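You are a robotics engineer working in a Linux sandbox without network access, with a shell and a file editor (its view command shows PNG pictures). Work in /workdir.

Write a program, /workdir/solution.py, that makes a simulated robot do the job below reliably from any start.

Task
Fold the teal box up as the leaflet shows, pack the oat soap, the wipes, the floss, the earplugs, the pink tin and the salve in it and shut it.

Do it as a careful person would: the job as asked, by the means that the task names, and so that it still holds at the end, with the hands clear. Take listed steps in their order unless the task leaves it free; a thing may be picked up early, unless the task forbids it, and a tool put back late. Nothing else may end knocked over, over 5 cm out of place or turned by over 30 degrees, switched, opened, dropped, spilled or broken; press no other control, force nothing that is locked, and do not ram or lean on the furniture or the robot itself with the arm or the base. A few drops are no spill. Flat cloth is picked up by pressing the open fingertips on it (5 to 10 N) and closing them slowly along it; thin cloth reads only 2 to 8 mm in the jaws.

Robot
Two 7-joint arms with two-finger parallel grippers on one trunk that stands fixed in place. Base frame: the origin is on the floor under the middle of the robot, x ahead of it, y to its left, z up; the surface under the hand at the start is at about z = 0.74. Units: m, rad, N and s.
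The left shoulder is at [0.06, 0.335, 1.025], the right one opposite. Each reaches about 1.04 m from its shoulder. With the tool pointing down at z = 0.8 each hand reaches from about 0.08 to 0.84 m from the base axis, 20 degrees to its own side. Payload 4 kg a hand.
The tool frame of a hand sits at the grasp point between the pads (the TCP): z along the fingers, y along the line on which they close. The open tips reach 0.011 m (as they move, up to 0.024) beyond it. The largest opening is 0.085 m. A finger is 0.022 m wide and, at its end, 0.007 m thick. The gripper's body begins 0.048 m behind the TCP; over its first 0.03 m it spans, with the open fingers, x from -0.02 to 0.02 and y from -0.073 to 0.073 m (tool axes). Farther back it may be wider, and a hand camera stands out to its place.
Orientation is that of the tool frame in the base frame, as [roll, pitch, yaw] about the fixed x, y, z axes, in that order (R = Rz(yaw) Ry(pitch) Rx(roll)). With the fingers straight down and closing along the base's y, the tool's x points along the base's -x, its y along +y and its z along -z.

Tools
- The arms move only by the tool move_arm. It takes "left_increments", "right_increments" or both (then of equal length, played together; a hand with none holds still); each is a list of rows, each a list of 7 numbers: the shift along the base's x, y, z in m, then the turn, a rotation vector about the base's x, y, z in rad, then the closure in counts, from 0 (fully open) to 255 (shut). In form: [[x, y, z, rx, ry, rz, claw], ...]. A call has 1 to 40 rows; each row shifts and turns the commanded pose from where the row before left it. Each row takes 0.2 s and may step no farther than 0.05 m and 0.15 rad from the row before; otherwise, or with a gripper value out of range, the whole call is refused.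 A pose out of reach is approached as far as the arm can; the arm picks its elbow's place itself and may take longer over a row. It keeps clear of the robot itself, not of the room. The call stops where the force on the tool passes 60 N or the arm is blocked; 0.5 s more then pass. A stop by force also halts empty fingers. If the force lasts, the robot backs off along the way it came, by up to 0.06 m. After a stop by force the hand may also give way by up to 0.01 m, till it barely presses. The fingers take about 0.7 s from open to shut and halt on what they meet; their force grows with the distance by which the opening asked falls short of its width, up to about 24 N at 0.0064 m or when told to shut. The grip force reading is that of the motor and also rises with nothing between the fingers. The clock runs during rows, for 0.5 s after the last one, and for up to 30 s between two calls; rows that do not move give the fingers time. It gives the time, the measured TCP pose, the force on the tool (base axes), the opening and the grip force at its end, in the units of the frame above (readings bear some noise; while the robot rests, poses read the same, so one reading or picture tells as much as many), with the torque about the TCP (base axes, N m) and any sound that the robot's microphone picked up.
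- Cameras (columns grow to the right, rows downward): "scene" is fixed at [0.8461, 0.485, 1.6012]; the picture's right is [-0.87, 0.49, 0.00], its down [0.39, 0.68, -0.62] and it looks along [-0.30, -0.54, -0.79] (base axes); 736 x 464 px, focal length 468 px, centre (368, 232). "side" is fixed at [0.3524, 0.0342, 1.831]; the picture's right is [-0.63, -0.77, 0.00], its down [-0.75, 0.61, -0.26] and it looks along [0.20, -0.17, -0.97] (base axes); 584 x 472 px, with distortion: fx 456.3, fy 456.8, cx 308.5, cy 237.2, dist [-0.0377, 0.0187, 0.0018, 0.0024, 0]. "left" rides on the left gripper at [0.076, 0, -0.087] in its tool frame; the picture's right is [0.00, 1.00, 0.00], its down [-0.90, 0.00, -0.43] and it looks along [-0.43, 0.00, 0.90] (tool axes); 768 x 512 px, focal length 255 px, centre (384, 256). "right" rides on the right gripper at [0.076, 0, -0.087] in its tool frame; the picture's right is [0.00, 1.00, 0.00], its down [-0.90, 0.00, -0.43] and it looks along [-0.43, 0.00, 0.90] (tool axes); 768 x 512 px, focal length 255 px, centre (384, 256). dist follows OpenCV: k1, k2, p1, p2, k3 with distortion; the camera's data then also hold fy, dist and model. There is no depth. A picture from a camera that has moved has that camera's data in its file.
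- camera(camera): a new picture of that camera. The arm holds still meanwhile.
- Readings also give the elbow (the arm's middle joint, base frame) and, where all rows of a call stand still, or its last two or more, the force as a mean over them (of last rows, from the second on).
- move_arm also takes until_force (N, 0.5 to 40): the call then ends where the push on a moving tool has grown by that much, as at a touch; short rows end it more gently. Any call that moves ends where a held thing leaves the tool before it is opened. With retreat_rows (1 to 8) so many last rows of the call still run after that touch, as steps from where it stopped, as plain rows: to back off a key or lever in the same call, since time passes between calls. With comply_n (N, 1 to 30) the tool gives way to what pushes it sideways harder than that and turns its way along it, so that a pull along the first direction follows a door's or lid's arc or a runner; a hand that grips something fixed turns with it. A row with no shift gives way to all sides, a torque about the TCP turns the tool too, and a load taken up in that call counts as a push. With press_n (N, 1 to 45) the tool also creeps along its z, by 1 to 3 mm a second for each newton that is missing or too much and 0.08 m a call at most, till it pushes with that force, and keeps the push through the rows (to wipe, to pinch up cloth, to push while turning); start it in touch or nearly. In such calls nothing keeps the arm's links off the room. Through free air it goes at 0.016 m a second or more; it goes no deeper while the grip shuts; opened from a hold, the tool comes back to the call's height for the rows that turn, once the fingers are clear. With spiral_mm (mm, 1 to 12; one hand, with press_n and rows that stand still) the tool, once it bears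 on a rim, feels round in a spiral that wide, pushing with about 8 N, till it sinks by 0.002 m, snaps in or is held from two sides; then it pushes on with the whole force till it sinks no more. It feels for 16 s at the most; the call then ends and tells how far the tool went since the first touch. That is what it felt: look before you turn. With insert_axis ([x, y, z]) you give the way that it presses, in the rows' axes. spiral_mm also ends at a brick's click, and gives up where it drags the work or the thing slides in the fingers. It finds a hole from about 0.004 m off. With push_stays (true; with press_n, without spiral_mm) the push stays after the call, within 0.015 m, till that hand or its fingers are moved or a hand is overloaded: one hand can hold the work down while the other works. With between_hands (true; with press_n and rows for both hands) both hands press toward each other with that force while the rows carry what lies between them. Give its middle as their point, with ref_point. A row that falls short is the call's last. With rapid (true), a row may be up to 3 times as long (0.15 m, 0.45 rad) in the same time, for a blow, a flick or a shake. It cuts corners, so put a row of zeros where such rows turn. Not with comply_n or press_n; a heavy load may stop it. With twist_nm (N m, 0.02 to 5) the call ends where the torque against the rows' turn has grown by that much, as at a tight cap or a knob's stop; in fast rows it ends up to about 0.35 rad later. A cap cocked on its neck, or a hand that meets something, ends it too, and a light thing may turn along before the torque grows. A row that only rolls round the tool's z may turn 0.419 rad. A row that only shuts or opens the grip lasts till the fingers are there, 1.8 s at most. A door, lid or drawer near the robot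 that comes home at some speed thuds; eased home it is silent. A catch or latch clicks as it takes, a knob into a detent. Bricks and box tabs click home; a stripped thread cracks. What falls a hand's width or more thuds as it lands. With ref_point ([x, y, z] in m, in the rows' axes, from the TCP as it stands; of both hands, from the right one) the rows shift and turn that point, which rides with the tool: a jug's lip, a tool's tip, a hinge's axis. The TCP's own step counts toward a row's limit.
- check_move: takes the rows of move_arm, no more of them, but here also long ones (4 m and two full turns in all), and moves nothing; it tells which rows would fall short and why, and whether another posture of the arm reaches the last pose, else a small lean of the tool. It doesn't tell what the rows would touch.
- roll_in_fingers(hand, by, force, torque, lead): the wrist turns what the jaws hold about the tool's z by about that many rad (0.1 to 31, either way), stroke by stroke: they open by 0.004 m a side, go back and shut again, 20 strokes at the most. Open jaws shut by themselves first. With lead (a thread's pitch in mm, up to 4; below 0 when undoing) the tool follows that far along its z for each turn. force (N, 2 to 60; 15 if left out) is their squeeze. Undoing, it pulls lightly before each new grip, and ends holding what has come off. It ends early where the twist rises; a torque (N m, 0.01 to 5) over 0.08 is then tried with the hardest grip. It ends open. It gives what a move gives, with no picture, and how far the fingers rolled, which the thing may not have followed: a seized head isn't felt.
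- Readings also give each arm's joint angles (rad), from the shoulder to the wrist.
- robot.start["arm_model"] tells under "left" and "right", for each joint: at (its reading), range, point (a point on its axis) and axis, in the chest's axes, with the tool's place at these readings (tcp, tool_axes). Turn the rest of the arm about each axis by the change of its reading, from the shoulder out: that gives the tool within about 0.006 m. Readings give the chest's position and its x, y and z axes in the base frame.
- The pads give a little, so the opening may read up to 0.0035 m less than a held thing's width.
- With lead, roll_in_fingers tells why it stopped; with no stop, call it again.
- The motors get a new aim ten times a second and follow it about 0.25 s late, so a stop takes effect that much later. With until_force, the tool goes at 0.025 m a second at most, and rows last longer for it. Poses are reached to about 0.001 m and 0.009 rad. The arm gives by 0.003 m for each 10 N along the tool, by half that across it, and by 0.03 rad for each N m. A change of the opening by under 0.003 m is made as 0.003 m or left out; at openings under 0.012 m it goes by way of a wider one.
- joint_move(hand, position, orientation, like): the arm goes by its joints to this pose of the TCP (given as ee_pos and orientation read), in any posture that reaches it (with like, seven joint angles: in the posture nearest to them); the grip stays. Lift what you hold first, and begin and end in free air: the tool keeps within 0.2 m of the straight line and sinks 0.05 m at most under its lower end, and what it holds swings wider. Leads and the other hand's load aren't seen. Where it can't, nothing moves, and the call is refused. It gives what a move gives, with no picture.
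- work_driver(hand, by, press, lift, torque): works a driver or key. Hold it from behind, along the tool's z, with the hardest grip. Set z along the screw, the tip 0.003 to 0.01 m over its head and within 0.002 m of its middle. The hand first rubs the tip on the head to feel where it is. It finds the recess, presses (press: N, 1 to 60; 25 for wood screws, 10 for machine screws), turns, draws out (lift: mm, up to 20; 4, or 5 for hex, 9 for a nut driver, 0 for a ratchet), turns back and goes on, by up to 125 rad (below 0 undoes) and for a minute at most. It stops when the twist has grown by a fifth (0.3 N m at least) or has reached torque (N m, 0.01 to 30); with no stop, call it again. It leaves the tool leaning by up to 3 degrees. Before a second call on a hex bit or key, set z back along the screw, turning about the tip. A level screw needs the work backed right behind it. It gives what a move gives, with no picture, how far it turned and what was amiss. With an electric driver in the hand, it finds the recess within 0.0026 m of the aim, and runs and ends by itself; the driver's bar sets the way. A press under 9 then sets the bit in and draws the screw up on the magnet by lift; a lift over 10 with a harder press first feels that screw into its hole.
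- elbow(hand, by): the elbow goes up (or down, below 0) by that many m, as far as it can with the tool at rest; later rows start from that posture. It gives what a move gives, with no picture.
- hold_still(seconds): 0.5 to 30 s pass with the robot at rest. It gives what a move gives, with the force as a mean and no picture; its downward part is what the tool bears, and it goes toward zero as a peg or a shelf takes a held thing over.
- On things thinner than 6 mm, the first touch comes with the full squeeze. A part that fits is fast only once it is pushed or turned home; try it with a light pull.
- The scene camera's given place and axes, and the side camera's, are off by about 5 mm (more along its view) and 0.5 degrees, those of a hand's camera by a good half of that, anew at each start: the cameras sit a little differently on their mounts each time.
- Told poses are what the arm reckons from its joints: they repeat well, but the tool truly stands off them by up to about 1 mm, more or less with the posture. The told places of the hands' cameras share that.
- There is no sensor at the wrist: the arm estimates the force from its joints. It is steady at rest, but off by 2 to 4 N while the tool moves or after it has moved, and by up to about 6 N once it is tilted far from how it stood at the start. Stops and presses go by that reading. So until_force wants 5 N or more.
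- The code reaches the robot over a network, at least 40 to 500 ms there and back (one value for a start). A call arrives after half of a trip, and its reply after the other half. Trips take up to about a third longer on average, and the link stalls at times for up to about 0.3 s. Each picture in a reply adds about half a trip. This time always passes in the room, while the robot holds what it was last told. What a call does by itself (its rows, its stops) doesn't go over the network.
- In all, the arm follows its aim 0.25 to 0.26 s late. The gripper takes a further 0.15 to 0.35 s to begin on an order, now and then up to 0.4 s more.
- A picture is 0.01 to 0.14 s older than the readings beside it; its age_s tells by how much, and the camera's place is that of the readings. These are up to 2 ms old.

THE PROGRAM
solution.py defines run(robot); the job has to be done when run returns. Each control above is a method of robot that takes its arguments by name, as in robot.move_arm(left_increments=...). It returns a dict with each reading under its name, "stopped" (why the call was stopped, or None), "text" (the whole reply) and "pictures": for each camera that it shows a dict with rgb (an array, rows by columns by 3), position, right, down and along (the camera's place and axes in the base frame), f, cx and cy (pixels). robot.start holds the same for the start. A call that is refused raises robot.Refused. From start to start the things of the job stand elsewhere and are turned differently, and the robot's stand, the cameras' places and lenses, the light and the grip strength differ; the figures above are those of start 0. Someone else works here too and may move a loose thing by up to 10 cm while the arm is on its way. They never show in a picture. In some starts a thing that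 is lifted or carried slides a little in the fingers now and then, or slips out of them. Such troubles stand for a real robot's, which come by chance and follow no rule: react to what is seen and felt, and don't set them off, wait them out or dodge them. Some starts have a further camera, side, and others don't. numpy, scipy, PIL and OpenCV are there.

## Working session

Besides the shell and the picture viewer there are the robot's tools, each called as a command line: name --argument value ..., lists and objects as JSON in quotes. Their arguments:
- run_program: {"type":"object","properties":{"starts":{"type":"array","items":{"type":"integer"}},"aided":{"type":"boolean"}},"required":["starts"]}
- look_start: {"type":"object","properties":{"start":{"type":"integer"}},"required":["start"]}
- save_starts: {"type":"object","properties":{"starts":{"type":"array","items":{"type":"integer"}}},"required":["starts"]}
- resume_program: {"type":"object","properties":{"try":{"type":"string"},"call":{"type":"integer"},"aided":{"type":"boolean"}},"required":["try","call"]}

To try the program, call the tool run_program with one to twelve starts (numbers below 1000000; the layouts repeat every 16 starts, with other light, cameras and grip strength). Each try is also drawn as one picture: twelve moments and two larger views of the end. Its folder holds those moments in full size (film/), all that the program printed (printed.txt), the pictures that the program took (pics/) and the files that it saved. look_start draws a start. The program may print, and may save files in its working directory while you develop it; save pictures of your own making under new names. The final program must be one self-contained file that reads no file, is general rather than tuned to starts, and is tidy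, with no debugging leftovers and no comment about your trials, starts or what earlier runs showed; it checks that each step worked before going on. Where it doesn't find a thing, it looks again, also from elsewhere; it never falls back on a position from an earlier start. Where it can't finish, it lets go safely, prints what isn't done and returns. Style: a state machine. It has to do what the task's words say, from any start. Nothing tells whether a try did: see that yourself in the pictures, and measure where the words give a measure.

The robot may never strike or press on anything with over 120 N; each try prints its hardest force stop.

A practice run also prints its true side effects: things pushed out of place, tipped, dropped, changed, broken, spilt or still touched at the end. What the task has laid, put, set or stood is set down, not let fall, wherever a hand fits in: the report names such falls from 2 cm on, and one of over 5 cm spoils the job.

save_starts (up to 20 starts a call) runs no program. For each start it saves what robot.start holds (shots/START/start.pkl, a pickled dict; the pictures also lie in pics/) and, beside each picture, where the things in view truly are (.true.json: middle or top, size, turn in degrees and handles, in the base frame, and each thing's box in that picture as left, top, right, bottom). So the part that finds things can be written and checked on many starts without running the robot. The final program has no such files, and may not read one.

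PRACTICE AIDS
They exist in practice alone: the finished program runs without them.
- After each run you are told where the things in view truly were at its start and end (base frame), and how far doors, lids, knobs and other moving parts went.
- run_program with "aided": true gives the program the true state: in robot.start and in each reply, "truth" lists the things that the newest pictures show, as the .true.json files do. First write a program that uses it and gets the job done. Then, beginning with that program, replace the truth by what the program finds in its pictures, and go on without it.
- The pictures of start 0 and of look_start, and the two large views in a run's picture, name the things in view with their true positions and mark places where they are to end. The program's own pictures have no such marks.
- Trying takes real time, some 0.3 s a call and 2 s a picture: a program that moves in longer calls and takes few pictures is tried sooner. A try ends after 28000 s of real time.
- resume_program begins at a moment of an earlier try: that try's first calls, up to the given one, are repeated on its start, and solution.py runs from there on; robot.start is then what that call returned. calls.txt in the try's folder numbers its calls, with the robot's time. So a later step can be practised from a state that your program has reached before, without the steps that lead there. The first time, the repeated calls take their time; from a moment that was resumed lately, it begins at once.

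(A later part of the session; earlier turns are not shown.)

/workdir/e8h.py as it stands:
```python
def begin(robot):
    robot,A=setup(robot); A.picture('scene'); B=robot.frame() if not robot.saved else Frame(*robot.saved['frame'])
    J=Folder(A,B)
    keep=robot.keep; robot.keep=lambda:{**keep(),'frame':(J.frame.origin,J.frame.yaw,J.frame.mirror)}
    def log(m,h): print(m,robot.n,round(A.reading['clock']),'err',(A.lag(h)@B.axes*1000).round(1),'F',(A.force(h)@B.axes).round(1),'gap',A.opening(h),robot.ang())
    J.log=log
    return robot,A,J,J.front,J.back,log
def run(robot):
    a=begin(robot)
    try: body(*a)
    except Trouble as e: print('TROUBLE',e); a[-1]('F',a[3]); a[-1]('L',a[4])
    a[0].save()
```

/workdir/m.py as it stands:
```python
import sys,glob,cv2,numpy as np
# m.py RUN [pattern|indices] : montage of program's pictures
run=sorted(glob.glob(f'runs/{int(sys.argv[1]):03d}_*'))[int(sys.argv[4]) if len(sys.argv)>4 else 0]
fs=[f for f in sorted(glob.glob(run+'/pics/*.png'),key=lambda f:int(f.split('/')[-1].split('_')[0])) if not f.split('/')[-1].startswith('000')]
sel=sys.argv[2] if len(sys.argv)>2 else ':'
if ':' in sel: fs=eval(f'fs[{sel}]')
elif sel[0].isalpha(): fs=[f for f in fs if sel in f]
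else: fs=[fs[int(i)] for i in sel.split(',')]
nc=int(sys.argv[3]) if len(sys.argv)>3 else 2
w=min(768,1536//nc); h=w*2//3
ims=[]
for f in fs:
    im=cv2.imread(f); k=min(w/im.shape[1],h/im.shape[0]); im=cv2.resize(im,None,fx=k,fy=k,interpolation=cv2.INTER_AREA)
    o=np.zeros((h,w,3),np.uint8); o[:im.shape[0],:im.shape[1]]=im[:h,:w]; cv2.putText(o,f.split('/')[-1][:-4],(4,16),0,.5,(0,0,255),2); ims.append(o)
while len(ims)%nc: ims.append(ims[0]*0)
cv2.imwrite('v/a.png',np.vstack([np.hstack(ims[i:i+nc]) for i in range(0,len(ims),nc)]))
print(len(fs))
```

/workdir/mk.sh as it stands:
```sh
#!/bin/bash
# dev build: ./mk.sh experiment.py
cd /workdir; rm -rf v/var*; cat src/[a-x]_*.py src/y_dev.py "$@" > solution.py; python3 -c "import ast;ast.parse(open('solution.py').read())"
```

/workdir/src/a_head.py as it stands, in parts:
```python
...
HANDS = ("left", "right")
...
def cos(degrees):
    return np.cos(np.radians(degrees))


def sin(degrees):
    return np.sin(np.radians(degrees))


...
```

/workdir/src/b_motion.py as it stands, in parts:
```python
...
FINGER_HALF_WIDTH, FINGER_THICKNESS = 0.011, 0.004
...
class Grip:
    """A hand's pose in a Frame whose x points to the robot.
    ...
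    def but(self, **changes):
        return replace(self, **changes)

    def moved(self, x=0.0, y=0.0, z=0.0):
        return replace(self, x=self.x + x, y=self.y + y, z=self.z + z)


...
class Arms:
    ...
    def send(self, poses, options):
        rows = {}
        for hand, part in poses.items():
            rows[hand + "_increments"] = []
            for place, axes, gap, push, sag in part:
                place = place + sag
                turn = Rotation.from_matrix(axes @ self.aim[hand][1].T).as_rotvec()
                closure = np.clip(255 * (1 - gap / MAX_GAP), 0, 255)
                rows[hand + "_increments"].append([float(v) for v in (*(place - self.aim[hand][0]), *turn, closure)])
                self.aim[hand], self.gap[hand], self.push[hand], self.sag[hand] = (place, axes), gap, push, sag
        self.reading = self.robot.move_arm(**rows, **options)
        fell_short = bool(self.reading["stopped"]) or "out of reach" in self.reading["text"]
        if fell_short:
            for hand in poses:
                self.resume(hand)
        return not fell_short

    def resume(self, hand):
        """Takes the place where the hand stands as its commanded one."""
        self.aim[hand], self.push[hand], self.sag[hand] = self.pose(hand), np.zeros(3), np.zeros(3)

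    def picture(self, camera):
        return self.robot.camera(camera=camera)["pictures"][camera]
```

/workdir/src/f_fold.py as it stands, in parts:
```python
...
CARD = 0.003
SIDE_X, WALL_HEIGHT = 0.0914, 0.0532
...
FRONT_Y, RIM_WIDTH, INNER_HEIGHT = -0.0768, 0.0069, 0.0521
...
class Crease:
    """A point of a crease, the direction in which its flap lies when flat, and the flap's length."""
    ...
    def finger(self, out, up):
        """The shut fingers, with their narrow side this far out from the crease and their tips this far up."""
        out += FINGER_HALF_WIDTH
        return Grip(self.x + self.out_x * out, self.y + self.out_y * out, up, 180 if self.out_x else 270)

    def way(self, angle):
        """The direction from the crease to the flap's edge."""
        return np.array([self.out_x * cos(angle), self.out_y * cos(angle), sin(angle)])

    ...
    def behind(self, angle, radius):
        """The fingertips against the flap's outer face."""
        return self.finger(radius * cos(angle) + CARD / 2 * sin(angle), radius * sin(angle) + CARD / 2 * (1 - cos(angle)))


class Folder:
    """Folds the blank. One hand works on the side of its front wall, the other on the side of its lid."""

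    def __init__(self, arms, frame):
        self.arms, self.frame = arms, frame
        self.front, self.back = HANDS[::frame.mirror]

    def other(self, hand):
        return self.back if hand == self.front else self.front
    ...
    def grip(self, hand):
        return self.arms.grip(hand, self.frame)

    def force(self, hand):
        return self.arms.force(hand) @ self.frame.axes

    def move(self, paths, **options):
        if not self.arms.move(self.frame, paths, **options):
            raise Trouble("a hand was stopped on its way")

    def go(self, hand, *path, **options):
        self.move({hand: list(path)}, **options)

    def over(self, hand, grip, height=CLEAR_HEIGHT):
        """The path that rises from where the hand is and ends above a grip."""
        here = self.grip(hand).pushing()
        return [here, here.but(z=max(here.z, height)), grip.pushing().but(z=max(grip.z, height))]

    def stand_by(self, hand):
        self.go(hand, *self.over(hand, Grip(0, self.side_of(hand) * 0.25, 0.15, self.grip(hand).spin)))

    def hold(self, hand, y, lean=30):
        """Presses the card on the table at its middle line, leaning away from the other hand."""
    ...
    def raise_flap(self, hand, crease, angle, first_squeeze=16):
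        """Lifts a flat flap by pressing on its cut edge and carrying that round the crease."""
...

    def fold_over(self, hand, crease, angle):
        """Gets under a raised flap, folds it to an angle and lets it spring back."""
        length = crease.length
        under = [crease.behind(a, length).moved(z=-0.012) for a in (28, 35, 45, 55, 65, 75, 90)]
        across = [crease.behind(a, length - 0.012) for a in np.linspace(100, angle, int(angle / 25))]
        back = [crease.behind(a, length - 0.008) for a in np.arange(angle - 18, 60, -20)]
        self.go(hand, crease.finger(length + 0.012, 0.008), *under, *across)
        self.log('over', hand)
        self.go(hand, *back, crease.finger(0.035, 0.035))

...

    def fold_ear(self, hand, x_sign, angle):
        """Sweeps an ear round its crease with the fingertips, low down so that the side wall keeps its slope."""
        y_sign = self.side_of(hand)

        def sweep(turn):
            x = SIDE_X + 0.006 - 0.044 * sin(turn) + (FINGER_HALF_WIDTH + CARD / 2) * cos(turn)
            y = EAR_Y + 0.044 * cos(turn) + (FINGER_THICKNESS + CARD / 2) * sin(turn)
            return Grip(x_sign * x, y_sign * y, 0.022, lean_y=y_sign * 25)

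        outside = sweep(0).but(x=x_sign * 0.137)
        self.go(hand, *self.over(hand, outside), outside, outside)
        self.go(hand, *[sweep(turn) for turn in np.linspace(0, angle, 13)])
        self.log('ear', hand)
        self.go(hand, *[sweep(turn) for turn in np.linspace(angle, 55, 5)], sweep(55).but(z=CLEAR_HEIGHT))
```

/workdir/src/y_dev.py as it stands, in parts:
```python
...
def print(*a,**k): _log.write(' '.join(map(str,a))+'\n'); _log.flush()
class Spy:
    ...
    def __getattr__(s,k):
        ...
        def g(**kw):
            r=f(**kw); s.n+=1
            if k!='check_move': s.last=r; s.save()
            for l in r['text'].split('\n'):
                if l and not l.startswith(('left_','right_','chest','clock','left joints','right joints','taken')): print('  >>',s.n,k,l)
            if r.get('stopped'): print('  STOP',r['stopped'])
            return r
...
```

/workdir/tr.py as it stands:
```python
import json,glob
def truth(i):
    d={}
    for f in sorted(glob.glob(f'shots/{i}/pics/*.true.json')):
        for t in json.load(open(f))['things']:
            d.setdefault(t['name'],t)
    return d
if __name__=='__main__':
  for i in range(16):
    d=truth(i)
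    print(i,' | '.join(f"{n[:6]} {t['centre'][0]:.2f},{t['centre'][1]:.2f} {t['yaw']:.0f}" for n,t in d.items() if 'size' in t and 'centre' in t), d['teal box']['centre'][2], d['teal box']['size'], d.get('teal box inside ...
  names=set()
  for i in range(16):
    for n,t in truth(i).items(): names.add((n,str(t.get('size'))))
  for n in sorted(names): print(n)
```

```bash
cd /workdir; python3 - <<'E'
s=open('src/b_motion.py').read()
s=s.replace('''        if fell_short:
            for hand in poses:
                self.resume(hand)''','''        if fell_short:
            for hand in HANDS if self.reading["stopped"] else poses:
                self.resume(hand)''')
open('src/b_motion.py','w').write(s)
s=open('src/f_fold.py').read()
a=s.index('    def fold_over('); b=s.index('    def fold_ear(')
s=s[:a]+'''    def fold_over(self, hand, crease, angle, force):
        """Gets under a raised flap, presses it over to an angle and lets it spring back."""
        length, radius = crease.length, crease.length - 0.012
        under = [crease.behind(a, length).moved(z=-0.012) for a in (28, 35, 45, 55, 65, 75, 90)]
        across = [crease.behind(a, radius).pushing(*3 * crease.way(a + 90)) for a in (100, 115, 130)]
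        self.go(hand, crease.finger(length + 0.012, 0.008), *under, *across)
        pressed = crease.behind(angle, radius).pushing(*force * crease.way(angle + 90))
        self.go(hand, pressed, step=0.005)
        self.log('over', hand)
        back = [crease.behind(a, radius + 0.004) for a in np.arange(angle - 18, 60, -20)]
        self.go(hand, *back, crease.finger(0.035, 0.035))

    def fold_side(self, x_sign):
        crease = Crease(x_sign * SIDE_X, -0.04, x_sign, 0, WALL_HEIGHT)
        self.raise_flap(self.front, crease, 65)
        self.fold_over(self.front, crease, 155, 23)

'''+s[b:]
s+='''    def raise_front_wall(self):
        """Sets the creases of the inner wall and of the front wall, which then stand half open."""
        hand = self.front
        self.raise_flap(hand, Crease(0, FRONT_Y - WALL_HEIGHT - RIM_WIDTH, 0, -1, INNER_HEIGHT), 100, first_squeeze=9)

        def pushing(wall):
            y, z = on_inner_wall(wall, 8, 57, 0.018, CARD / 2)
            lean = np.interp(wall, (30, 92), (30, 10))
            return Grip(0, y - FINGER_HALF_WIDTH * cos(lean), max(z - 2 * FINGER_HALF_WIDTH * sin(lean), 0.002), 270,
                        lean_y=-lean)

        outside = pushing(0).moved(y=-0.03)
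        self.go(hand, outside.moved(y=-0.02, z=0.08), outside.moved(y=-0.02, z=0.03), outside)
        self.go(hand, *[pushing(wall) for wall in np.linspace(0, 90, 13)])
        self.log('wall', hand)
        self.go(hand, pushing(75), pushing(60), pushing(45).moved(y=-0.01), pushing(45).moved(y=-0.03))


'''
s=s.replace('''class Folder:''','''def on_inner_wall(wall, rim, inner, along, off):
    """y and z of a point off the inner wall's outer face, given the angles of the three creases that carry it."""
    lengths = np.array([WALL_HEIGHT, RIM_WIDTH, along, off])
    angles = np.cumsum([wall, rim, inner, -90])
    return FRONT_Y - lengths @ cos(angles), CARD / 2 + lengths @ sin(angles)


class Folder:''')
open('src/f_fold.py','w').write(s)
E
cat > e11.py <<'E'
def body(robot,A,J,F,L,log):
    if not robot.saved:
        J.move({F:[Grip(0.0,-.2,.2)],L:[Grip(0.0,.25,.2)]})
        J.hold(L,.02)
        for sx in (1,-1): J.fold_side(sx); log('side',F)
        J.move({L:J.over(L,Grip(0,.2,.12)),F:[J.grip(F).but(z=.1)]})
        J.hold(F,-.02); A.picture('scene')
        for sx in (1,-1): J.fold_ear(L,sx,140); log('eardone',L)
        J.stand_by(F); J.hold(L,.02); A.picture('scene')
        for sx in (1,-1): J.fold_ear(F,sx,140); log('eardone',F)
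        J.raise_front_wall(); log('raised',F)
    def at(th,p1,p2,gap,lean,d=.034):
        p=np.array(on_inner_wall(th,p1,p2,d,.0035))
        m=p-(gap/2+.002)*np.array([cos(lean),sin(lean)])
        return Grip(0,m[0],m[1]-(gap/2+.004)*sin(lean),180,0,-lean,gap)
    g=at(45,3,42,0,25).moved(y=-.025)
    J.go(F,g,g); log('behind',F); A.picture('scene')
    for a in [(45,3,42,0,25),(60,6,50,0,15),(75,9,60,0,5),(85,12,68,.02,0),(88,15,80,.04,0),(88,20,92,.045,0),(88,35,95,.042,0),(90,50,95,.034,0),(90,70,90,.026,0)]:
        J.go(F,at(*a),step=.01); log(str(a),F)
        if a[1] in (15,50): A.picture(F); A.picture('scene')
        if J.force(F)[2]>18: return
    g=Grip(0,-.0733,.02,gap=.014)
    J.go(F,g,g,g,step=.005); log('pinch',F)
    g=g.but(gap=.0)
    J.go(F,g,g,g,step=.005); log('pinch',F)
    J.go(F,g.but(gap=.04)); J.go(F,g.but(gap=.04,z=.1)); log('free',F)
    A.picture(F); A.picture('scene')
E
./mk.sh e8h.py e11.py; python3 mock.py|tail -2
```

```text
free 64 115 err [0. 0. 0.] F [0. 0. 0.] gap 0.04 [0.581, 0.1, 0.741] -177 0 
```

run_program --starts '[13]' --aided true

```text
start 13: the program ran to its end; ended at 138 s after 55 calls; force stops 0; side effects: order box is still touched; order box inner is still touched; picture: runs/023_start13/film.png
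truly, at the start (base frame, m): teal box middle [0.581, 0.1, 0.741], turned -177.0 degrees; oat soap middle [0.484, 0.487, 0.75], turned 178.0 degrees; teal box inside top [0.581, 0.098, 0.743], turned -177.0 degrees; wipes middle [0.79, 0.367, 0.749], turned -132.0 degrees; floss middle [0.663, 0.41, 0.748], turned 49.0 degrees; earplugs middle [0.589, -0.312, 0.75], turned 154.0 degrees; pink tin middle [0.458, -0.235, 0.749], turned -106.0 degrees; salve middle [0.703, -0.246, 0.749], turned -96.0 degrees; teal box right lid wing middle [0.486, -0.111, 0.741], turned to 0.0 degrees (shut 90.0, open 0.0); teal box lid middle [0.593, -0.101, 0.741], turned to 0.0 degrees (shut 90.0, open 0.0); teal box lid flap middle [0.599, -0.195, 0.741], turned to 0.0 degrees (shut 90.0, open 0.0); teal box right back ear middle [0.469, -0.01, 0.741], turned to 0.0 degrees (shut 90.0, open 0.0); teal box back wall middle [0.587, -0.003, 0.741], turned to -0.0 degrees (shut 90.0, open 0.0); teal box left lid wing middle [0.7, -0.098, 0.741], turned to 0.0 degrees (shut 90.0, open 0.0); teal box inner wall middle [0.571, 0.262, 0.741], turned to -0.0 degrees (shut 90.0, open 0.0); teal box wall top middle [0.573, 0.233, 0.741], turned to -0.0 degrees (shut 90.0, open 0.0)
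truly, at the end (base frame, m): teal box middle [0.58, 0.1, 0.741], turned -176.0 degrees; oat soap middle [0.484, 0.487, 0.75], turned 178.0 degrees; teal box inside top [0.58, 0.098, 0.743], turned -176.0 degrees; wipes middle [0.79, 0.367, 0.749], turned -132.0 degrees; floss middle [0.663, 0.41, 0.748], turned 49.0 degrees; earplugs middle [0.589, -0.312, 0.75], turned 154.0 degrees; pink tin middle [0.458, -0.235, 0.749], turned -106.0 degrees; salve middle [0.703, -0.246, 0.749], turned -96.0 degrees; teal box inner wall middle [0.577, 0.144, 0.805], turned to 67.2 degrees (shut 90.0, open 0.0); teal box wall top middle [0.575, 0.17, 0.798], turned to 9.1 degrees (shut 90.0, open 0.0); teal box front wall middle [0.574, 0.174, 0.768], turned to 95.2 degrees (shut 90.0, open 0.0); teal box back wall middle [0.587, -0.003, 0.741], turned to 0.2 degrees (shut 90.0, open 0.0); teal box left back ear middle [0.656, 0.024, 0.775], turned to 75.0 degrees (shut 90.0, open 0.0); teal box right back ear middle [0.513, 0.014, 0.775], turned to 75.5 degrees (shut 90.0, open 0.0); teal box left front ear middle [0.647, 0.167, 0.774], turned to 110.6 degrees (shut 90.0, open 0.0); teal box right front ear middle [0.502, 0.156, 0.775], turned to 113.1 degrees (shut 90.0, open 0.0)
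truly, parts that move: teal box right lid wing turns from 90 (shut) to 0 (open) degrees: 0 at the start, 0 to 0 on the way, 0 at the end; teal box lid turns from 90 (shut) to 0 (open) degrees: 0 at the start, -0.2 to 0 on the way, -0.1 at the end; teal box lid flap turns from 90 (shut) to 0 (open) degrees: 0 at the start, 0 to 0 on the way, 0 at the end; teal box right back ear turns from 90 (shut) to 0 (open) degrees: 0 at the start, -29.2 to 145 on the way, 75.5 at the end; teal box back wall turns from 90 (shut) to 0 (open) degrees: -0 at the start, -0 to 0.2 on the way, 0.2 at the end; teal box left lid wing turns from 90 (shut) to 0 (open) degrees: 0 at the start, 0 to 0 on the way, -0 at the end; teal box inner wall turns from 90 (shut) to 0 (open) degrees: -0 at the start, -0 to 81.2 on the way, 67.2 at the end; teal box wall top turns from 90 (shut) to 0 (open) degrees: -0 at the start, -0 to 16.3 on the way, 9.1 at the end
```

```bash
cd /workdir; ./ll | sed 's/\[0.58.*-17[0-9].0 0//; s/[lr]be=7. //g' | grep -v '^arc\|^hold'; python3 m.py 23 -6: 3
```

```text
== runs/023_start13
over 10 26 err [ 1.8 -0.4 3.5] F [13. -1.2 25.3] gap 0.0  rbe=-29 rfe=-29 rs=148
side 11 29 err [ 0.2 -0.1 0. ] F [ 1.2 0.2 -2.2] gap 0.0  rbe=-23 rfe=-23 rs=79
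over 17 45 err [0. 0.3 3.4] F [-9.8 1.2 25.5] gap 0.0  lbe=-29 lfe=-29 ls=148 rbe=-23 rs=79
side 18 47 err [ 1.4 0.2 -0.2] F [ 3.5 0.6 -0.8] gap 0.0  lbe=-27 lfe=-27 ls=80 rbe=-23 rs=79
ear 24 63 err [-1.2 -0.4 0.1] F [-0. 1.6 -0.8] gap 0.0  lfe=-27 ls=80 rbe=145 rfe=-23 rs=78
eardone 25 66 err [-0.4 0.1 -0.2] F [0.3 1.1 0.1] gap 0.0  lfe=-27 ls=80 rfe=-23 rs=78
ear 27 72 err [ 0.5 0.4 -0.2] F [ 1.4 1.9 -0.2] gap 0.0  lbe=145 lfe=-27 ls=80 rfe=-22 rs=78
eardone 28 75 err [-0.2 0.7 -0.2] F [ 0.8 1.3 -0.1] gap 0.0  lfe=-27 ls=80 rfe=-22 rs=78
ear 34 91 err [ 0.7 -0.2 0.8] F [ 1. -0.5 0.5] gap 0.0  ls=80 rfe=141 rs=76
eardone 35 93 err [ 1.4 -0.6 0.8] F [ 2.6 0.6 -1. ] gap 0.0  ls=80 rfe=73 rs=74
ear 37 100 err [ 1.4 -0.3 0.2] F [ 3.5 0.1 -0.3] gap 0.0  lfe=145 ls=75 rs=74
eardone 38 102 err [ 1.3 -0.8 0.5] F [ 2.8 0.5 -2.1] gap 0.0  lfe=75 ls=74 rfe=73 rs=74
wall 44 120 err [ 1.2 -0.8 2.4] F [ 3.2 -2.7 2.9] gap 0.0  fw=87 iw=55 lfe=92 rfe=93 wt=8
raised 45 122 err [ 1.3 -0.1 0.3] F [4.2 0.6 0.3] gap 0.0  fw=42 iw=40 ls=72 rs=70 wt=4
behind 46 126 err [ 1.5 -1.1 -0.6] F [ 2.6 -0.5 -1.1] gap 0.0  fw=42 iw=40 ls=72 rs=70 wt=4
(45, 3, 42, 0, 25) 48 128 err [ 1.4 -0.9 -0. ] F [ 3.5 -0.4 -0.4] gap 0.0  fw=46 iw=41 ls=72 rs=70 wt=4
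(60, 6, 50, 0, 15) 49 130 err [ 2. -1.1 -0.7] F [ 1.2 -1.3 0. ] gap 0.0  fw=61 iw=48 lfe=78 ls=71 wt=6
(75, 9, 60, 0, 5) 50 131 err [ 2.5 -1.4 -0.3] F [ 1.1 -1.1 0.5] gap 0.0  fw=75 iw=57 lfe=84 rfe=84 wt=8
(85, 12, 68, 0.02, 0) 51 133 err [ 1.9 -0.6 1.3] F [ 2.2 -1.5 4. ] gap 0.0201  fw=88 iw=62 lfe=96 rfe=98 wt=9
(88, 15, 80, 0.04, 0) 52 134 err [1.5 2.8 6.1] F [ 3.9 1. 11.2] gap 0.0405  fw=95 iw=62 lfe=109 rfe=111 wt=9
(88, 20, 92, 0.045, 0) 55 137 err [ 1.5 6.7 11.7] F [ 6.5 6.1 19.8] gap 0.0476  fw=95 iw=67 lfe=110 rfe=113 wt=9
6
```

View /workdir/v/a.png

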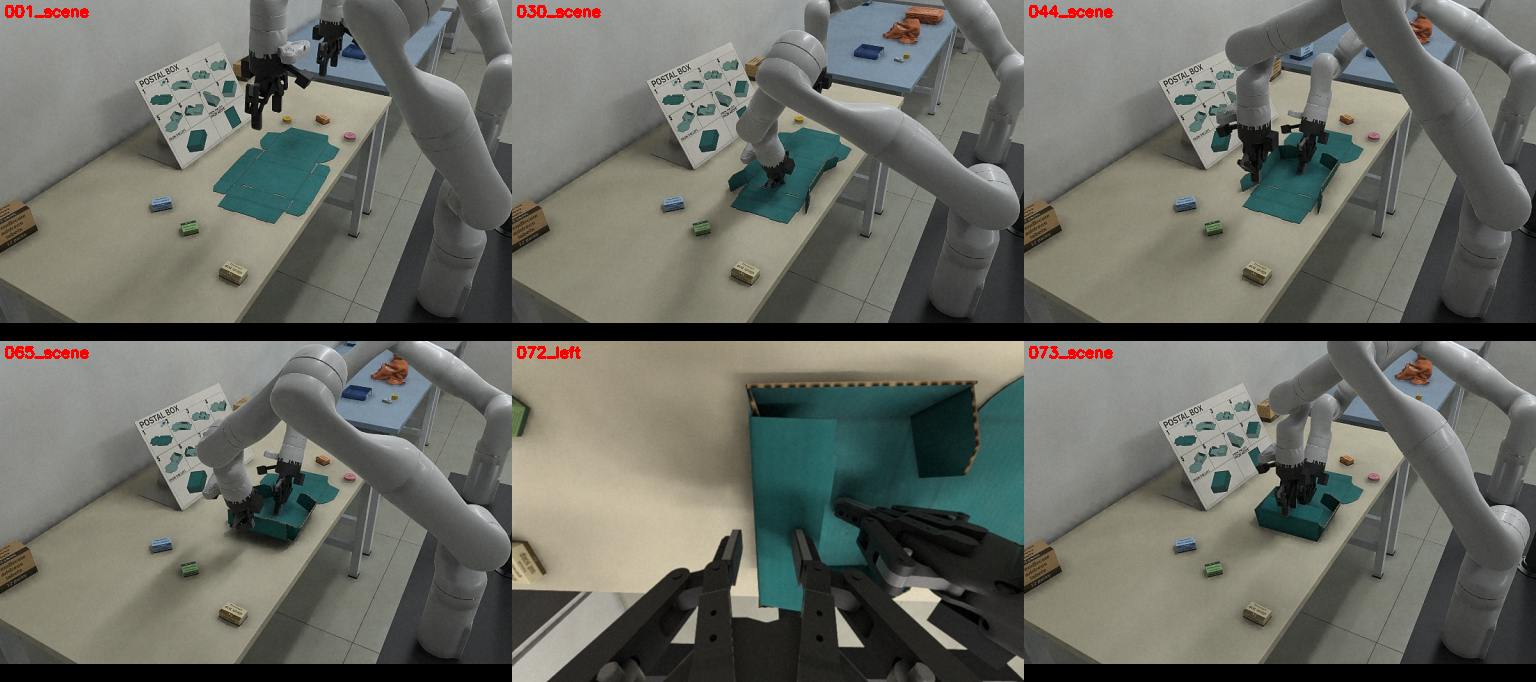

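```bash
cd /workdir; cat > e12.py <<'E'
def roll(robot,A,J,F,L,log):
    def at(th,p1,p2,gap,lean,d=.034):
        p=np.array(on_inner_wall(th,p1,p2,d,.0035))
        m=p-(gap/2+.002)*np.array([cos(lean),sin(lean)])
        return Grip(0,m[0],m[1]-(gap/2+.004)*sin(lean),180,0,-lean,gap)
    g=at(45,3,42,0,25).moved(y=-.025)
    J.go(F,g,g); log('behind',F); A.picture('scene')
    for a in [(45,3,42,0,25),(60,6,50,0,15),(75,9,60,0,5),(85,12,68,.02,0),(88,15,80,.04,0),(88,20,92,.045,0),(88,35,95,.042,0),(90,50,95,.034,0),(90,70,90,.026,0)]:
        J.go(F,at(*a),step=.01); log(str(a),F)
        if a[1] in (15,50): A.picture(F); A.picture('scene')
        if J.force(F)[2]>18: return
    g=Grip(0,-.0733,.02,gap=.014)
    J.go(F,g,g,g,step=.005); log('pinch',F)
    g=g.but(gap=.0)
    J.go(F,g,g,g,step=.005); log('pinch',F)
    J.go(F,g.but(gap=.04)); J.go(F,g.but(gap=.04,z=.1)); log('free',F)
    A.picture(F); A.picture('scene')
def body(robot,A,J,F,L,log):
    for sx in (1,-1): J.fold_ear(F,sx,168); log('eardone',F)
    J.raise_front_wall(); log('raised',F)
    for sx in (1,-1):
        c=Crease(sx*SIDE_X,-.04,sx,0,WALL_HEIGHT); g=c.finger(.03,.035)
        J.go(F,*J.over(F,g,.11),g,c.finger(0,.035)); log('erect',F); J.go(F,g,step=.005); log('erected',F)
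    J.go(F,*J.over(F,Grip(0,-.16,.11),.11))
    roll(robot,A,J,F,L,log)
E
./mk.sh e8h.py e12.py; python3 mock.py|tail -2; grep hold runs/023*/log.txt | cut -c1-20
python3 - <<'E'
s=open('/workdir/src/y_dev.py').read()
s=s.replace("r=f(**kw); s.n+=1","r=f(**kw); s.n+=1")
E
```

```text
free 38 65 err [0. 0. 0.] F [0. 0. 0.] gap 0.04 [0.581, 0.1, 0.741] -177 0 

hold 4 11 err [ 0.5 
hold 21 56 err [ 1.4
hold 31 83 err [ 0.4
```

resume_program --try "runs/023_start13" --call 32 --aided true

```text
start 13: the program ran to its end; ended at 159 s after 33 calls; force stops 0; side effects: order box is still touched; order box inner is still touched; picture: runs/024_start13/film.png
truly, at the start (base frame, m): teal box middle [0.581, 0.1, 0.741], turned -177.0 degrees; oat soap middle [0.484, 0.487, 0.75], turned 178.0 degrees; teal box inside top [0.581, 0.098, 0.743], turned -177.0 degrees; wipes middle [0.79, 0.367, 0.749], turned -132.0 degrees; floss middle [0.663, 0.41, 0.748], turned 49.0 degrees; earplugs middle [0.589, -0.312, 0.75], turned 154.0 degrees; pink tin middle [0.458, -0.235, 0.749], turned -106.0 degrees; salve middle [0.703, -0.246, 0.749], turned -96.0 degrees; teal box right lid wing middle [0.486, -0.111, 0.741], turned to 0.0 degrees (shut 90.0, open 0.0); teal box lid middle [0.593, -0.101, 0.741], turned to 0.0 degrees (shut 90.0, open 0.0); teal box lid flap middle [0.599, -0.195, 0.741], turned to 0.0 degrees (shut 90.0, open 0.0); teal box right back ear middle [0.469, -0.01, 0.741], turned to 0.0 degrees (shut 90.0, open 0.0); teal box back wall middle [0.587, -0.003, 0.741], turned to -0.0 degrees (shut 90.0, open 0.0); teal box left lid wing middle [0.7, -0.098, 0.741], turned to 0.0 degrees (shut 90.0, open 0.0); teal box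 inner wall middle [0.571, 0.262, 0.741], turned to -0.0 degrees (shut 90.0, open 0.0); teal box wall top middle [0.573, 0.233, 0.741], turned to -0.0 degrees (shut 90.0, open 0.0)
truly, at the end (base frame, m): teal box middle [0.58, 0.1, 0.741], turned -176.0 degrees; oat soap middle [0.484, 0.487, 0.75], turned 178.0 degrees; teal box inside top [0.58, 0.098, 0.743], turned -176.0 degrees; wipes middle [0.79, 0.367, 0.749], turned -132.0 degrees; floss middle [0.663, 0.41, 0.748], turned 49.0 degrees; earplugs middle [0.589, -0.312, 0.75], turned 154.0 degrees; pink tin middle [0.458, -0.235, 0.749], turned -106.0 degrees; salve middle [0.703, -0.246, 0.749], turned -96.0 degrees; teal box wall top middle [0.574, 0.176, 0.798], turned to 14.2 degrees (shut 90.0, open 0.0); teal box inner wall middle [0.576, 0.153, 0.787], turned to 108.2 degrees (shut 90.0, open 0.0); teal box front wall middle [0.574, 0.176, 0.768], turned to 89.6 degrees (shut 90.0, open 0.0); teal box back wall middle [0.587, -0.003, 0.741], turned to 0.2 degrees (shut 90.0, open 0.0); teal box left front ear middle [0.641, 0.178, 0.772], turned to 89.6 degrees (shut 90.0, open 0.0); teal box right front ear middle [0.509, 0.168, 0.772], turned to 89.7 degrees (shut 90.0, open 0.0); teal box left back ear middle [0.652, 0.024, 0.772], turned to 75.0 degrees (shut 90.0, open 0.0); teal box right back ear middle [0.518, 0.015, 0.772], turned to 75.4 degrees (shut 90.0, open 0.0)
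truly, parts that move: teal box right lid wing turns from 90 (shut) to 0 (open) degrees: 0 at the start, 0 to 0 on the way, 0 at the end; teal box lid turns from 90 (shut) to 0 (open) degrees: 0 at the start, -0.2 to 0 on the way, -0.1 at the end; teal box lid flap turns from 90 (shut) to 0 (open) degrees: 0 at the start, 0 to 0 on the way, 0 at the end; teal box right back ear turns from 90 (shut) to 0 (open) degrees: 0 at the start, -29.2 to 145 on the way, 75.4 at the end; teal box back wall turns from 90 (shut) to 0 (open) degrees: -0 at the start, -0 to 0.2 on the way, 0.2 at the end; teal box left lid wing turns from 90 (shut) to 0 (open) degrees: 0 at the start, 0 to 0 on the way, -0 at the end; teal box inner wall turns from 90 (shut) to 0 (open) degrees: -0 at the start, -0 to 108.2 on the way, 108.2 at the end; teal box wall top turns from 90 (shut) to 0 (open) degrees: -0 at the start, -0 to 15.7 on the way, 14.2 at the end
```

```bash
cd /workdir; ./ll | sed 's/\[0.58.*-17[0-9].0 0//; s/[lr]be=7. //g' | grep -v '^arc\|^hold'
```

```text
== runs/024_start13
resumed /workdir/runs/023_start13/states.pkl 31 0.004599999999999877
ear 34 92 err [ 0.4 -0.1 0.5] F [1.1 0.1 0.5] gap 0.0  ls=80 rfe=162 rs=66
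eardone 35 94 err [ 1.8 -0.6 -0.6] F [ 3. 1.1 -2.8] gap 0.0  ls=80 rfe=88 rs=66
ear 37 101 err [ 1.4 -0.3 -0.1] F [ 3.7 1.4 -0.1] gap 0.0  lfe=166 ls=67 rs=66
eardone 38 103 err [ 1.7 -0.5 0.7] F [ 1.2 0.4 -1.1] gap 0.0  lfe=86 ls=67 rfe=88 rs=66
wall 44 121 err [1.4 0. 2.2] F [ 1.5 -2.1 2.2] gap 0.0  fw=89 iw=54 lfe=97 rfe=98 wt=7
raised 45 123 err [ 1. -0.1 -0.3] F [1.9 2.7 0.3] gap 0.0  fw=42 iw=40 ls=68 rs=66 wt=3
erect 46 129 err [ 2.6 -0.4 -0.2] F [ 3.5 0.3 -1.9] gap 0.0  fw=42 ls=68 rfe=88 rs=92 wt=3
erected 47 131 err [1.9 0.2 0.7] F [0.7 1.4 0. ] gap 0.0  fw=42 lfe=86 ls=68 rfe=88 rs=78
erect 48 135 err [1.5 0.2 0.6] F [-0.5 -0.4 0.4] gap 0.0  fw=42 lfe=88 ls=91 rfe=88 rs=78
erected 49 137 err [2.7 0.9 0. ] F [1.4 0.3 0.9] gap 0.0  fw=42 lfe=86 ls=79 rfe=88 rs=78
behind 51 142 err [ 1.9 0.4 -0.1] F [ 2.9 0.8 -0.5] gap 0.0  fw=42 iw=40 ls=79 rs=78 wt=3
(45, 3, 42, 0, 25) 53 145 err [ 2. 0.5 -0. ] F [3.6 0.1 0.9] gap 0.0  fw=47 iw=41 ls=79 rs=78 wt=3
(60, 6, 50, 0, 15) 54 147 err [ 2.1 -0.7 0.1] F [ 3.8 -2. -0.9] gap 0.0  fw=63 iw=45 ls=79 rs=78 wt=4
(75, 9, 60, 0, 5) 55 148 err [ 2.4 -0.4 -0.2] F [ 1.3 -2.7 0.9] gap 0.0  fw=78 iw=55 lfe=87 rfe=88 wt=6
(85, 12, 68, 0.02, 0) 56 150 err [2. 0.2 0.1] F [-0.9 -1.4 2. ] gap 0.0201  fw=89 iw=62 lfe=90 rfe=90 wt=8
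(88, 15, 80, 0.04, 0) 57 151 err [2.2 1.3 1.3] F [ 2.2 -0. 4.7] gap 0.0399  fw=91 iw=74 lfe=94 rfe=94 wt=11
(88, 20, 92, 0.045, 0) 60 154 err [2.3 3.4 5.5] F [ 2.8 0.9 10.6] gap 0.0461  fw=91 iw=85 lfe=92 rfe=93 wt=10
(88, 35, 95, 0.042, 0) 61 156 err [2.3 8.4 8.5] F [ 3.9 5.6 15.3] gap 0.0449  fw=90 iw=96 lfe=89 rfe=90 wt=9
(90, 50, 95, 0.034, 0) 62 158 err [ 2.1 5.1 14.4] F [ 7.3 1.6 24.5] gap 0.0308  fw=90 iw=105 lfe=90 rfe=90 wt=11
```

```bash
cd /workdir
python3 - <<'E'
from tr import truth
for i in range(16):
    t=truth(i)['teal box']; print(i,t['centre'],t['yaw'],end=' | ')
E
cat > e13.py <<'E'
def body(robot,A,J,F,L,log):
    J.move({F:[Grip(0.0,-.2,.2)],L:[Grip(0.0,.25,.2)]})
    J.hold(L,.02)
    for sx,ang in ((1,165),(-1,176)):
        crease = Crease(sx * SIDE_X, -0.04, sx, 0, WALL_HEIGHT)
        J.raise_flap(F, crease, 65); log('raised',F)
        J.fold_over(F, crease, ang, 25); log('side',F)
    A.picture('scene')
E
./mk.sh e8h.py e13.py
```

```text
0 [0.527, 0.05, 0.741] 168.0 | 1 [0.478, -0.006, 0.741] 22.0 | 2 [0.486, -0.002, 0.741] 146.0 | 3 [0.599, 0.134, 0.741] -172.0 | 4 [0.537, 0.04, 0.741] 20.0 | 5 [0.551, 0.186, 0.741] -166.0 | 6 [0.551, 0.095, 0.741] -175.0 | 7 [0.54, 0.004, 0.741] 159.0 | 8 [0.479, 0.195, 0.741] 149.0 | 9 [0.572, 0.12, 0.741] 168.0 | 10 [0.582, 0.05, 0.741] -171.0 | 11 [0.553, 0.138, 0.741] 169.0 | 12 [0.643, -0.008, 0.741] 173.0 | 13 [0.581, 0.1, 0.741] -177.0 | 14 [0.466, -0.009, 0.741] -150.0 | 15 [0.474, 0.047, 0.741] 142.0 | 
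```

run_program --starts '[13,10,3]' --aided true

```text
start 13: the program ran to its end; ended at 50 s after 19 calls; force stops 0; side effects: order box is still touched; picture: runs/025_start13/film.png
truly, at the start (base frame, m): teal box middle [0.581, 0.1, 0.741], turned -177.0 degrees; oat soap middle [0.484, 0.487, 0.75], turned 178.0 degrees; teal box inside top [0.581, 0.098, 0.743], turned -177.0 degrees; wipes middle [0.79, 0.367, 0.749], turned -132.0 degrees; floss middle [0.663, 0.41, 0.748], turned 49.0 degrees; earplugs middle [0.589, -0.312, 0.75], turned 154.0 degrees; pink tin middle [0.458, -0.235, 0.749], turned -106.0 degrees; salve middle [0.703, -0.246, 0.749], turned -96.0 degrees; teal box right lid wing middle [0.486, -0.111, 0.741], turned to 0.0 degrees (shut 90.0, open 0.0); teal box lid middle [0.593, -0.101, 0.741], turned to 0.0 degrees (shut 90.0, open 0.0); teal box lid flap middle [0.599, -0.195, 0.741], turned to 0.0 degrees (shut 90.0, open 0.0); teal box right back ear middle [0.469, -0.01, 0.741], turned to 0.0 degrees (shut 90.0, open 0.0); teal box back wall middle [0.587, -0.003, 0.741], turned to -0.0 degrees (shut 90.0, open 0.0); teal box left lid wing middle [0.7, -0.098, 0.741], turned to 0.0 degrees (shut 90.0, open 0.0); teal box inner wall middle [0.571, 0.262, 0.741], turned to -0.0 degrees (shut 90.0, open 0.0); teal box wall top middle [0.573, 0.233, 0.741], turned to -0.0 degrees (shut 90.0, open 0.0)
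truly, at the end (base frame, m): teal box middle [0.58, 0.1, 0.741], turned -176.0 degrees; oat soap middle [0.484, 0.487, 0.75], turned 178.0 degrees; teal box inside top [0.58, 0.098, 0.743], turned -176.0 degrees; wipes middle [0.79, 0.367, 0.749], turned -132.0 degrees; floss middle [0.663, 0.41, 0.748], turned 49.0 degrees; earplugs middle [0.589, -0.312, 0.75], turned 154.0 degrees; pink tin middle [0.458, -0.235, 0.749], turned -106.0 degrees; salve middle [0.703, -0.246, 0.749], turned -96.0 degrees; teal box left side middle [0.674, 0.106, 0.768], turned to 84.9 degrees (shut 90.0, open 0.0); teal box left front ear middle [0.686, 0.203, 0.766], turned to -38.6 degrees (shut 90.0, open 0.0); teal box back wall middle [0.587, -0.003, 0.741], turned to 0.2 degrees (shut 90.0, open 0.0); teal box right side middle [0.486, 0.094, 0.768], turned to 83.5 degrees (shut 90.0, open 0.0); teal box right back ear middle [0.475, -0.004, 0.766], turned to -37.4 degrees (shut 90.0, open 0.0); teal box left back ear middle [0.698, 0.011, 0.766], turned to -38.6 degrees (shut 90.0, open 0.0); teal box front wall middle [0.574, 0.203, 0.742], turned to 0.0 degrees (shut 90.0, open 0.0); teal box wall top middle [0.572, 0.233, 0.742], turned to -0.0 degrees (shut 90.0, open 0.0)
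truly, parts that move: teal box right lid wing turns from 90 (shut) to 0 (open) degrees: 0 at the start, 0 to 0 on the way, 0 at the end; teal box lid turns from 90 (shut) to 0 (open) degrees: 0 at the start, 0 to 0 on the way, -0 at the end; teal box lid flap turns from 90 (shut) to 0 (open) degrees: 0 at the start, 0 to 0 on the way, 0 at the end; teal box right back ear turns from 90 (shut) to 0 (open) degrees: 0 at the start, -75.6 to 0.1 on the way, -37.4 at the end; teal box back wall turns from 90 (shut) to 0 (open) degrees: -0 at the start, -0 to 0.2 on the way, 0.2 at the end; teal box left lid wing turns from 90 (shut) to 0 (open) degrees: 0 at the start, 0 to 0 on the way, 0 at the end; teal box inner wall turns from 90 (shut) to 0 (open) degrees: -0 at the start, -0 to -0 on the way, -0 at the end; teal box wall top turns from 90 (shut) to 0 (open) degrees: -0 at the start, -0 to -0 on the way, -0 at the end

start 10: the program ran to its end; ended at 48 s after 19 calls; force stops 0; side effects: order box is still touched; picture: runs/025_start10/film.png
truly, at the start (base frame, m): teal box middle [0.582, 0.05, 0.741], turned -171.0 degrees; oat soap middle [0.499, 0.412, 0.75], turned 177.0 degrees; teal box inside top [0.582, 0.049, 0.743], turned -171.0 degrees; wipes middle [0.428, 0.265, 0.749], turned -118.0 degrees; floss middle [0.622, 0.296, 0.748], turned -176.0 degrees; earplugs middle [0.566, -0.316, 0.75], turned 106.0 degrees; pink tin middle [0.751, -0.264, 0.749], turned -148.0 degrees; salve middle [0.455, -0.343, 0.749], turned 165.0 degrees; teal box inner wall middle [0.555, 0.211, 0.741], turned to -0.0 degrees (shut 90.0, open 0.0); teal box wall top middle [0.56, 0.182, 0.741], turned to -0.0 degrees (shut 90.0, open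 0.0); teal box front wall middle [0.565, 0.152, 0.741], turned to -0.0 degrees (shut 90.0, open 0.0); teal box right front ear middle [0.449, 0.132, 0.741], turned to -0.0 degrees (shut 90.0, open 0.0); teal box right side middle [0.465, 0.031, 0.741], turned to 0.0 degrees (shut 90.0, open 0.0); teal box right lid wing middle [0.509, -0.169, 0.741], turned to 0.0 degrees (shut 90.0, open 0.0); teal box left front ear middle [0.681, 0.171, 0.741], turned to -0.0 degrees (shut 90.0, open 0.0); teal box lid flap middle [0.63, -0.241, 0.741], turned to 0.0 degrees (shut 90.0, open 0.0)
truly, at the end (base frame, m): teal box middle [0.581, 0.05, 0.741], turned -170.0 degrees; oat soap middle [0.499, 0.412, 0.75], turned 177.0 degrees; teal box inside top [0.581, 0.048, 0.743], turned -170.0 degrees; wipes middle [0.428, 0.265, 0.749], turned -118.0 degrees; floss middle [0.622, 0.296, 0.748], turned -176.0 degrees; earplugs middle [0.566, -0.316, 0.75], turned 106.0 degrees; pink tin middle [0.751, -0.264, 0.749], turned -148.0 degrees; salve middle [0.455, -0.343, 0.749], turned 165.0 degrees; teal box left side middle [0.674, 0.066, 0.768], turned to 83.6 degrees (shut 90.0, open 0.0); teal box left front ear middle [0.676, 0.164, 0.766], turned to -37.7 degrees (shut 90.0, open 0.0); teal box back wall middle [0.598, -0.052, 0.741], turned to 0.2 degrees (shut 90.0, open 0.0); teal box right side middle [0.488, 0.034, 0.768], turned to 83.6 degrees (shut 90.0, open 0.0); teal box right back ear middle [0.486, -0.064, 0.766], turned to -37.6 degrees (shut 90.0, open 0.0); teal box left back ear middle [0.708, -0.026, 0.766], turned to -37.7 degrees (shut 90.0, open 0.0); teal box front wall middle [0.564, 0.152, 0.742], turned to 0.0 degrees (shut 90.0, open 0.0); postal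 box leaflet middle [0.865, 0.053, 0.873], turned -88.0 degrees
truly, parts that move: teal box inner wall turns from 90 (shut) to 0 (open) degrees: -0 at the start, -0 to -0 on the way, -0 at the end; teal box wall top turns from 90 (shut) to 0 (open) degrees: -0 at the start, -0 to -0 on the way, -0 at the end; teal box front wall turns from 90 (shut) to 0 (open) degrees: -0 at the start, -0 to -0 on the way, 0 at the end; teal box right front ear turns from 90 (shut) to 0 (open) degrees: -0 at the start, -77.9 to -0 on the way, -37.7 at the end; teal box right side turns from 90 (shut) to 0 (open) degrees: 0 at the start, 0 to 161.6 on the way, 83.6 at the end; teal box right lid wing turns from 90 (shut) to 0 (open) degrees: 0 at the start, 0 to 0 on the way, 0 at the end; teal box left front ear turns from 90 (shut) to 0 (open) degrees: -0 at the start, -74.6 to -0 on the way, -37.7 at the end; teal box lid flap turns from 90 (shut) to 0 (open) degrees: 0 at the start, 0 to 0 on the way, 0 at the end

start 3: the program ran to its end; ended at 50 s after 19 calls; force stops 0; side effects: order box is still touched; picture: runs/025_start3/film.png
truly, at the start (base frame, m): teal box middle [0.599, 0.134, 0.741], turned -172.0 degrees; oat soap middle [0.43, 0.325, 0.75], turned 9.0 degrees; teal box inside top [0.599, 0.132, 0.743], turned -172.0 degrees; wipes middle [0.717, 0.384, 0.749], turned -82.0 degrees; floss middle [0.644, 0.492, 0.748], turned -78.0 degrees; earplugs middle [0.655, -0.25, 0.75], turned 0.0 degrees; pink tin middle [0.545, -0.394, 0.749], turned -15.0 degrees; salve middle [0.544, -0.284, 0.749], turned -142.0 degrees; teal box right lid wing middle [0.52, -0.083, 0.741], turned to 0.0 degrees (shut 90.0, open 0.0); teal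 box lid flap middle [0.639, -0.158, 0.741], turned to 0.0 degrees (shut 90.0, open 0.0); teal box lid middle [0.626, -0.066, 0.741], turned to 0.0 degrees (shut 90.0, open 0.0); teal box right back ear middle [0.496, 0.016, 0.741], turned to 0.0 degrees (shut 90.0, open 0.0); teal box right front ear middle [0.469, 0.22, 0.741], turned to -0.0 degrees (shut 90.0, open 0.0); teal box front wall middle [0.585, 0.236, 0.741], turned to -0.0 degrees (shut 90.0, open 0.0); teal box wall top middle [0.581, 0.266, 0.741], turned to -0.0 degrees (shut 90.0, open 0.0); teal box back wall middle [0.613, 0.031, 0.741], turned to -0.0 degrees (shut 90.0, open 0.0)
truly, at the end (base frame, m): teal box middle [0.598, 0.133, 0.741], turned -172.0 degrees; oat soap middle [0.43, 0.325, 0.75], turned 9.0 degrees; teal box inside top [0.598, 0.132, 0.743], turned -172.0 degrees; wipes middle [0.717, 0.384, 0.749], turned -82.0 degrees; floss middle [0.644, 0.492, 0.748], turned -78.0 degrees; earplugs middle [0.655, -0.25, 0.75], turned 0.0 degrees; pink tin middle [0.545, -0.394, 0.749], turned -15.0 degrees; salve middle [0.544, -0.284, 0.749], turned -142.0 degrees; teal box left side middle [0.691, 0.147, 0.768], turned to 84.6 degrees (shut 90.0, open 0.0); teal box left front ear middle [0.695, 0.245, 0.766], turned to -38.4 degrees (shut 90.0, open 0.0); teal box back wall middle [0.613, 0.031, 0.741], turned to 0.2 degrees (shut 90.0, open 0.0); teal box right side middle [0.504, 0.12, 0.768], turned to 83.2 degrees (shut 90.0, open 0.0); teal box right back ear middle [0.501, 0.022, 0.766], turned to -37.3 degrees (shut 90.0, open 0.0); teal box left back ear middle [0.723, 0.054, 0.766], turned to -38.4 degrees (shut 90.0, open 0.0); teal box front wall middle [0.583, 0.236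, 0.742], turned to 0.0 degrees (shut 90.0, open 0.0); teal box wall top middle [0.579, 0.265, 0.742], turned to -0.0 degrees (shut 90.0, open 0.0)
truly, parts that move: teal box right lid wing turns from 90 (shut) to 0 (open) degrees: 0 at the start, 0 to 0 on the way, 0 at the end; teal box lid flap turns from 90 (shut) to 0 (open) degrees: 0 at the start, 0 to 0 on the way, 0 at the end; teal box lid turns from 90 (shut) to 0 (open) degrees: 0 at the start, 0 to 0 on the way, -0 at the end; teal box right back ear turns from 90 (shut) to 0 (open) degrees: 0 at the start, -75.1 to 0.1 on the way, -37.3 at the end; teal box right front ear turns from 90 (shut) to 0 (open) degrees: -0 at the start, -75.1 to -0 on the way, -37.3 at the end; teal box front wall turns from 90 (shut) to 0 (open) degrees: -0 at the start, -0 to 0.1 on the way, 0 at the end; teal box wall top turns from 90 (shut) to 0 (open) degrees: -0 at the start, -0 to -0 on the way, -0 at the end; teal box back wall turns from 90 (shut) to 0 (open) degrees: -0 at the start, -0 to 0.2 on the way, 0.2 at the end
```

```bash
cd /workdir; ./ll | grep -v '^arc\|^hold'; python3 m.py 25 -1: 1 1
```

```text
== runs/025_start10
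raised 8 21 err [-0.9 -0.2 -0.6] F [-0.6 2.7 0.6] gap 0.0 [0.582, 0.05, 0.741] -171.0 0 rs=30
over 10 26 err [ 0.3 -0.5 1.5] F [10.3 -0.6 27.2] gap 0.0 [0.582, 0.05, 0.741] -171.0 0 rbe=-78 rfe=-78 rs=162
side 11 29 err [-1.7 0.1 -0.3] F [-1.4 2.7 0.1] gap 0.0 [0.582, 0.05, 0.741] -171.0 0 rbe=-38 rfe=-38 rs=84
raised 15 40 err [-1.1 0.8 0.8] F [ 0.1 0.3 -1. ] gap 0.0 [0.581, 0.05, 0.741] -170.0 0 ls=29 rbe=-38 rs=84
over 17 45 err [-4.7 0.3 7.8] F [-4.7 -0.1 43.9] gap 0.0 [0.581, 0.05, 0.741] -170.0 0 lbe=-74 lfe=-75 ls=162 rbe=-38 rs=84
side 18 48 err [-0.9 -0.5 -0.3] F [-0.8 0.8 1.6] gap 0.0 [0.581, 0.05, 0.741] -170.0 0 lbe=-38 lfe=-38 ls=84 rbe=-38 rs=84
== runs/025_start13
raised 8 22 err [ 0.5 0.6 -0.1] F [1.4 0.6 0.8] gap 0.0 [0.581, 0.1, 0.741] -177.0 0 rs=29
over 10 28 err [ 1.1 -0.1 2. ] F [ 7.9 -0.6 24.7] gap 0.0 [0.581, 0.1, 0.741] -177.0 0 rbe=-76 rfe=-76 rs=161
side 11 30 err [ 0.6 -0.2 -0.2] F [ 0.8 -0.9 0. ] gap 0.0 [0.581, 0.1, 0.741] -177.0 0 rbe=-37 rfe=-37 rs=84
raised 15 41 err [ 1.2 -0.2 -0.1] F [ 2.1 1. -0.5] gap 0.0 [0.58, 0.1, 0.741] -176.0 0 ls=31 rbe=-37 rs=84
over 17 47 err [-2.1 -0.4 8.7] F [-1.3 -0.2 35. ] gap 0.0 [0.58, 0.1, 0.741] -176.0 0 lbe=-79 lfe=-79 ls=162 rbe=-37 rs=84
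side 18 49 err [ 1.2 -0.2 0.4] F [ 3.3 0.4 -1. ] gap 0.0 [0.58, 0.1, 0.741] -176.0 0 lbe=-39 lfe=-39 ls=85 rbe=-37 rs=84
== runs/025_start3
raised 8 22 err [ 0.3 1.3 -0.6] F [0.9 1.6 0.5] gap 0.0 [0.599, 0.134, 0.741] -172.0 0 rs=28
over 10 28 err [0.7 1. 2. ] F [10.1 -0.3 24.3] gap 0.0 [0.599, 0.134, 0.741] -172.0 0 rbe=-75 rfe=-75 rs=161
side 11 30 err [ 0.7 1.3 -0.2] F [ 1.2 0.8 -0.4] gap 0.0 [0.599, 0.134, 0.741] -172.0 0 rbe=-37 rfe=-37 rs=83
raised 15 41 err [ 0.8 1.8 -0.7] F [ 3.4 -0.5 -1.1] gap 0.0 [0.598, 0.133, 0.741] -172.0 0 ls=35 rbe=-37 rs=83
over 17 46 err [-3.1 1.7 9.1] F [-2.4 -0.6 34.3] gap 0.0 [0.598, 0.133, 0.741] -172.0 0 lbe=-78 lfe=-78 ls=162 rbe=-37 rs=83
side 18 49 err [0.8 1.2 0.7] F [-0. 1.4 0.7] gap 0.0 [0.598, 0.133, 0.741] -172.0 0 lbe=-38 lfe=-38 ls=85 rbe=-37 rs=83
1
```

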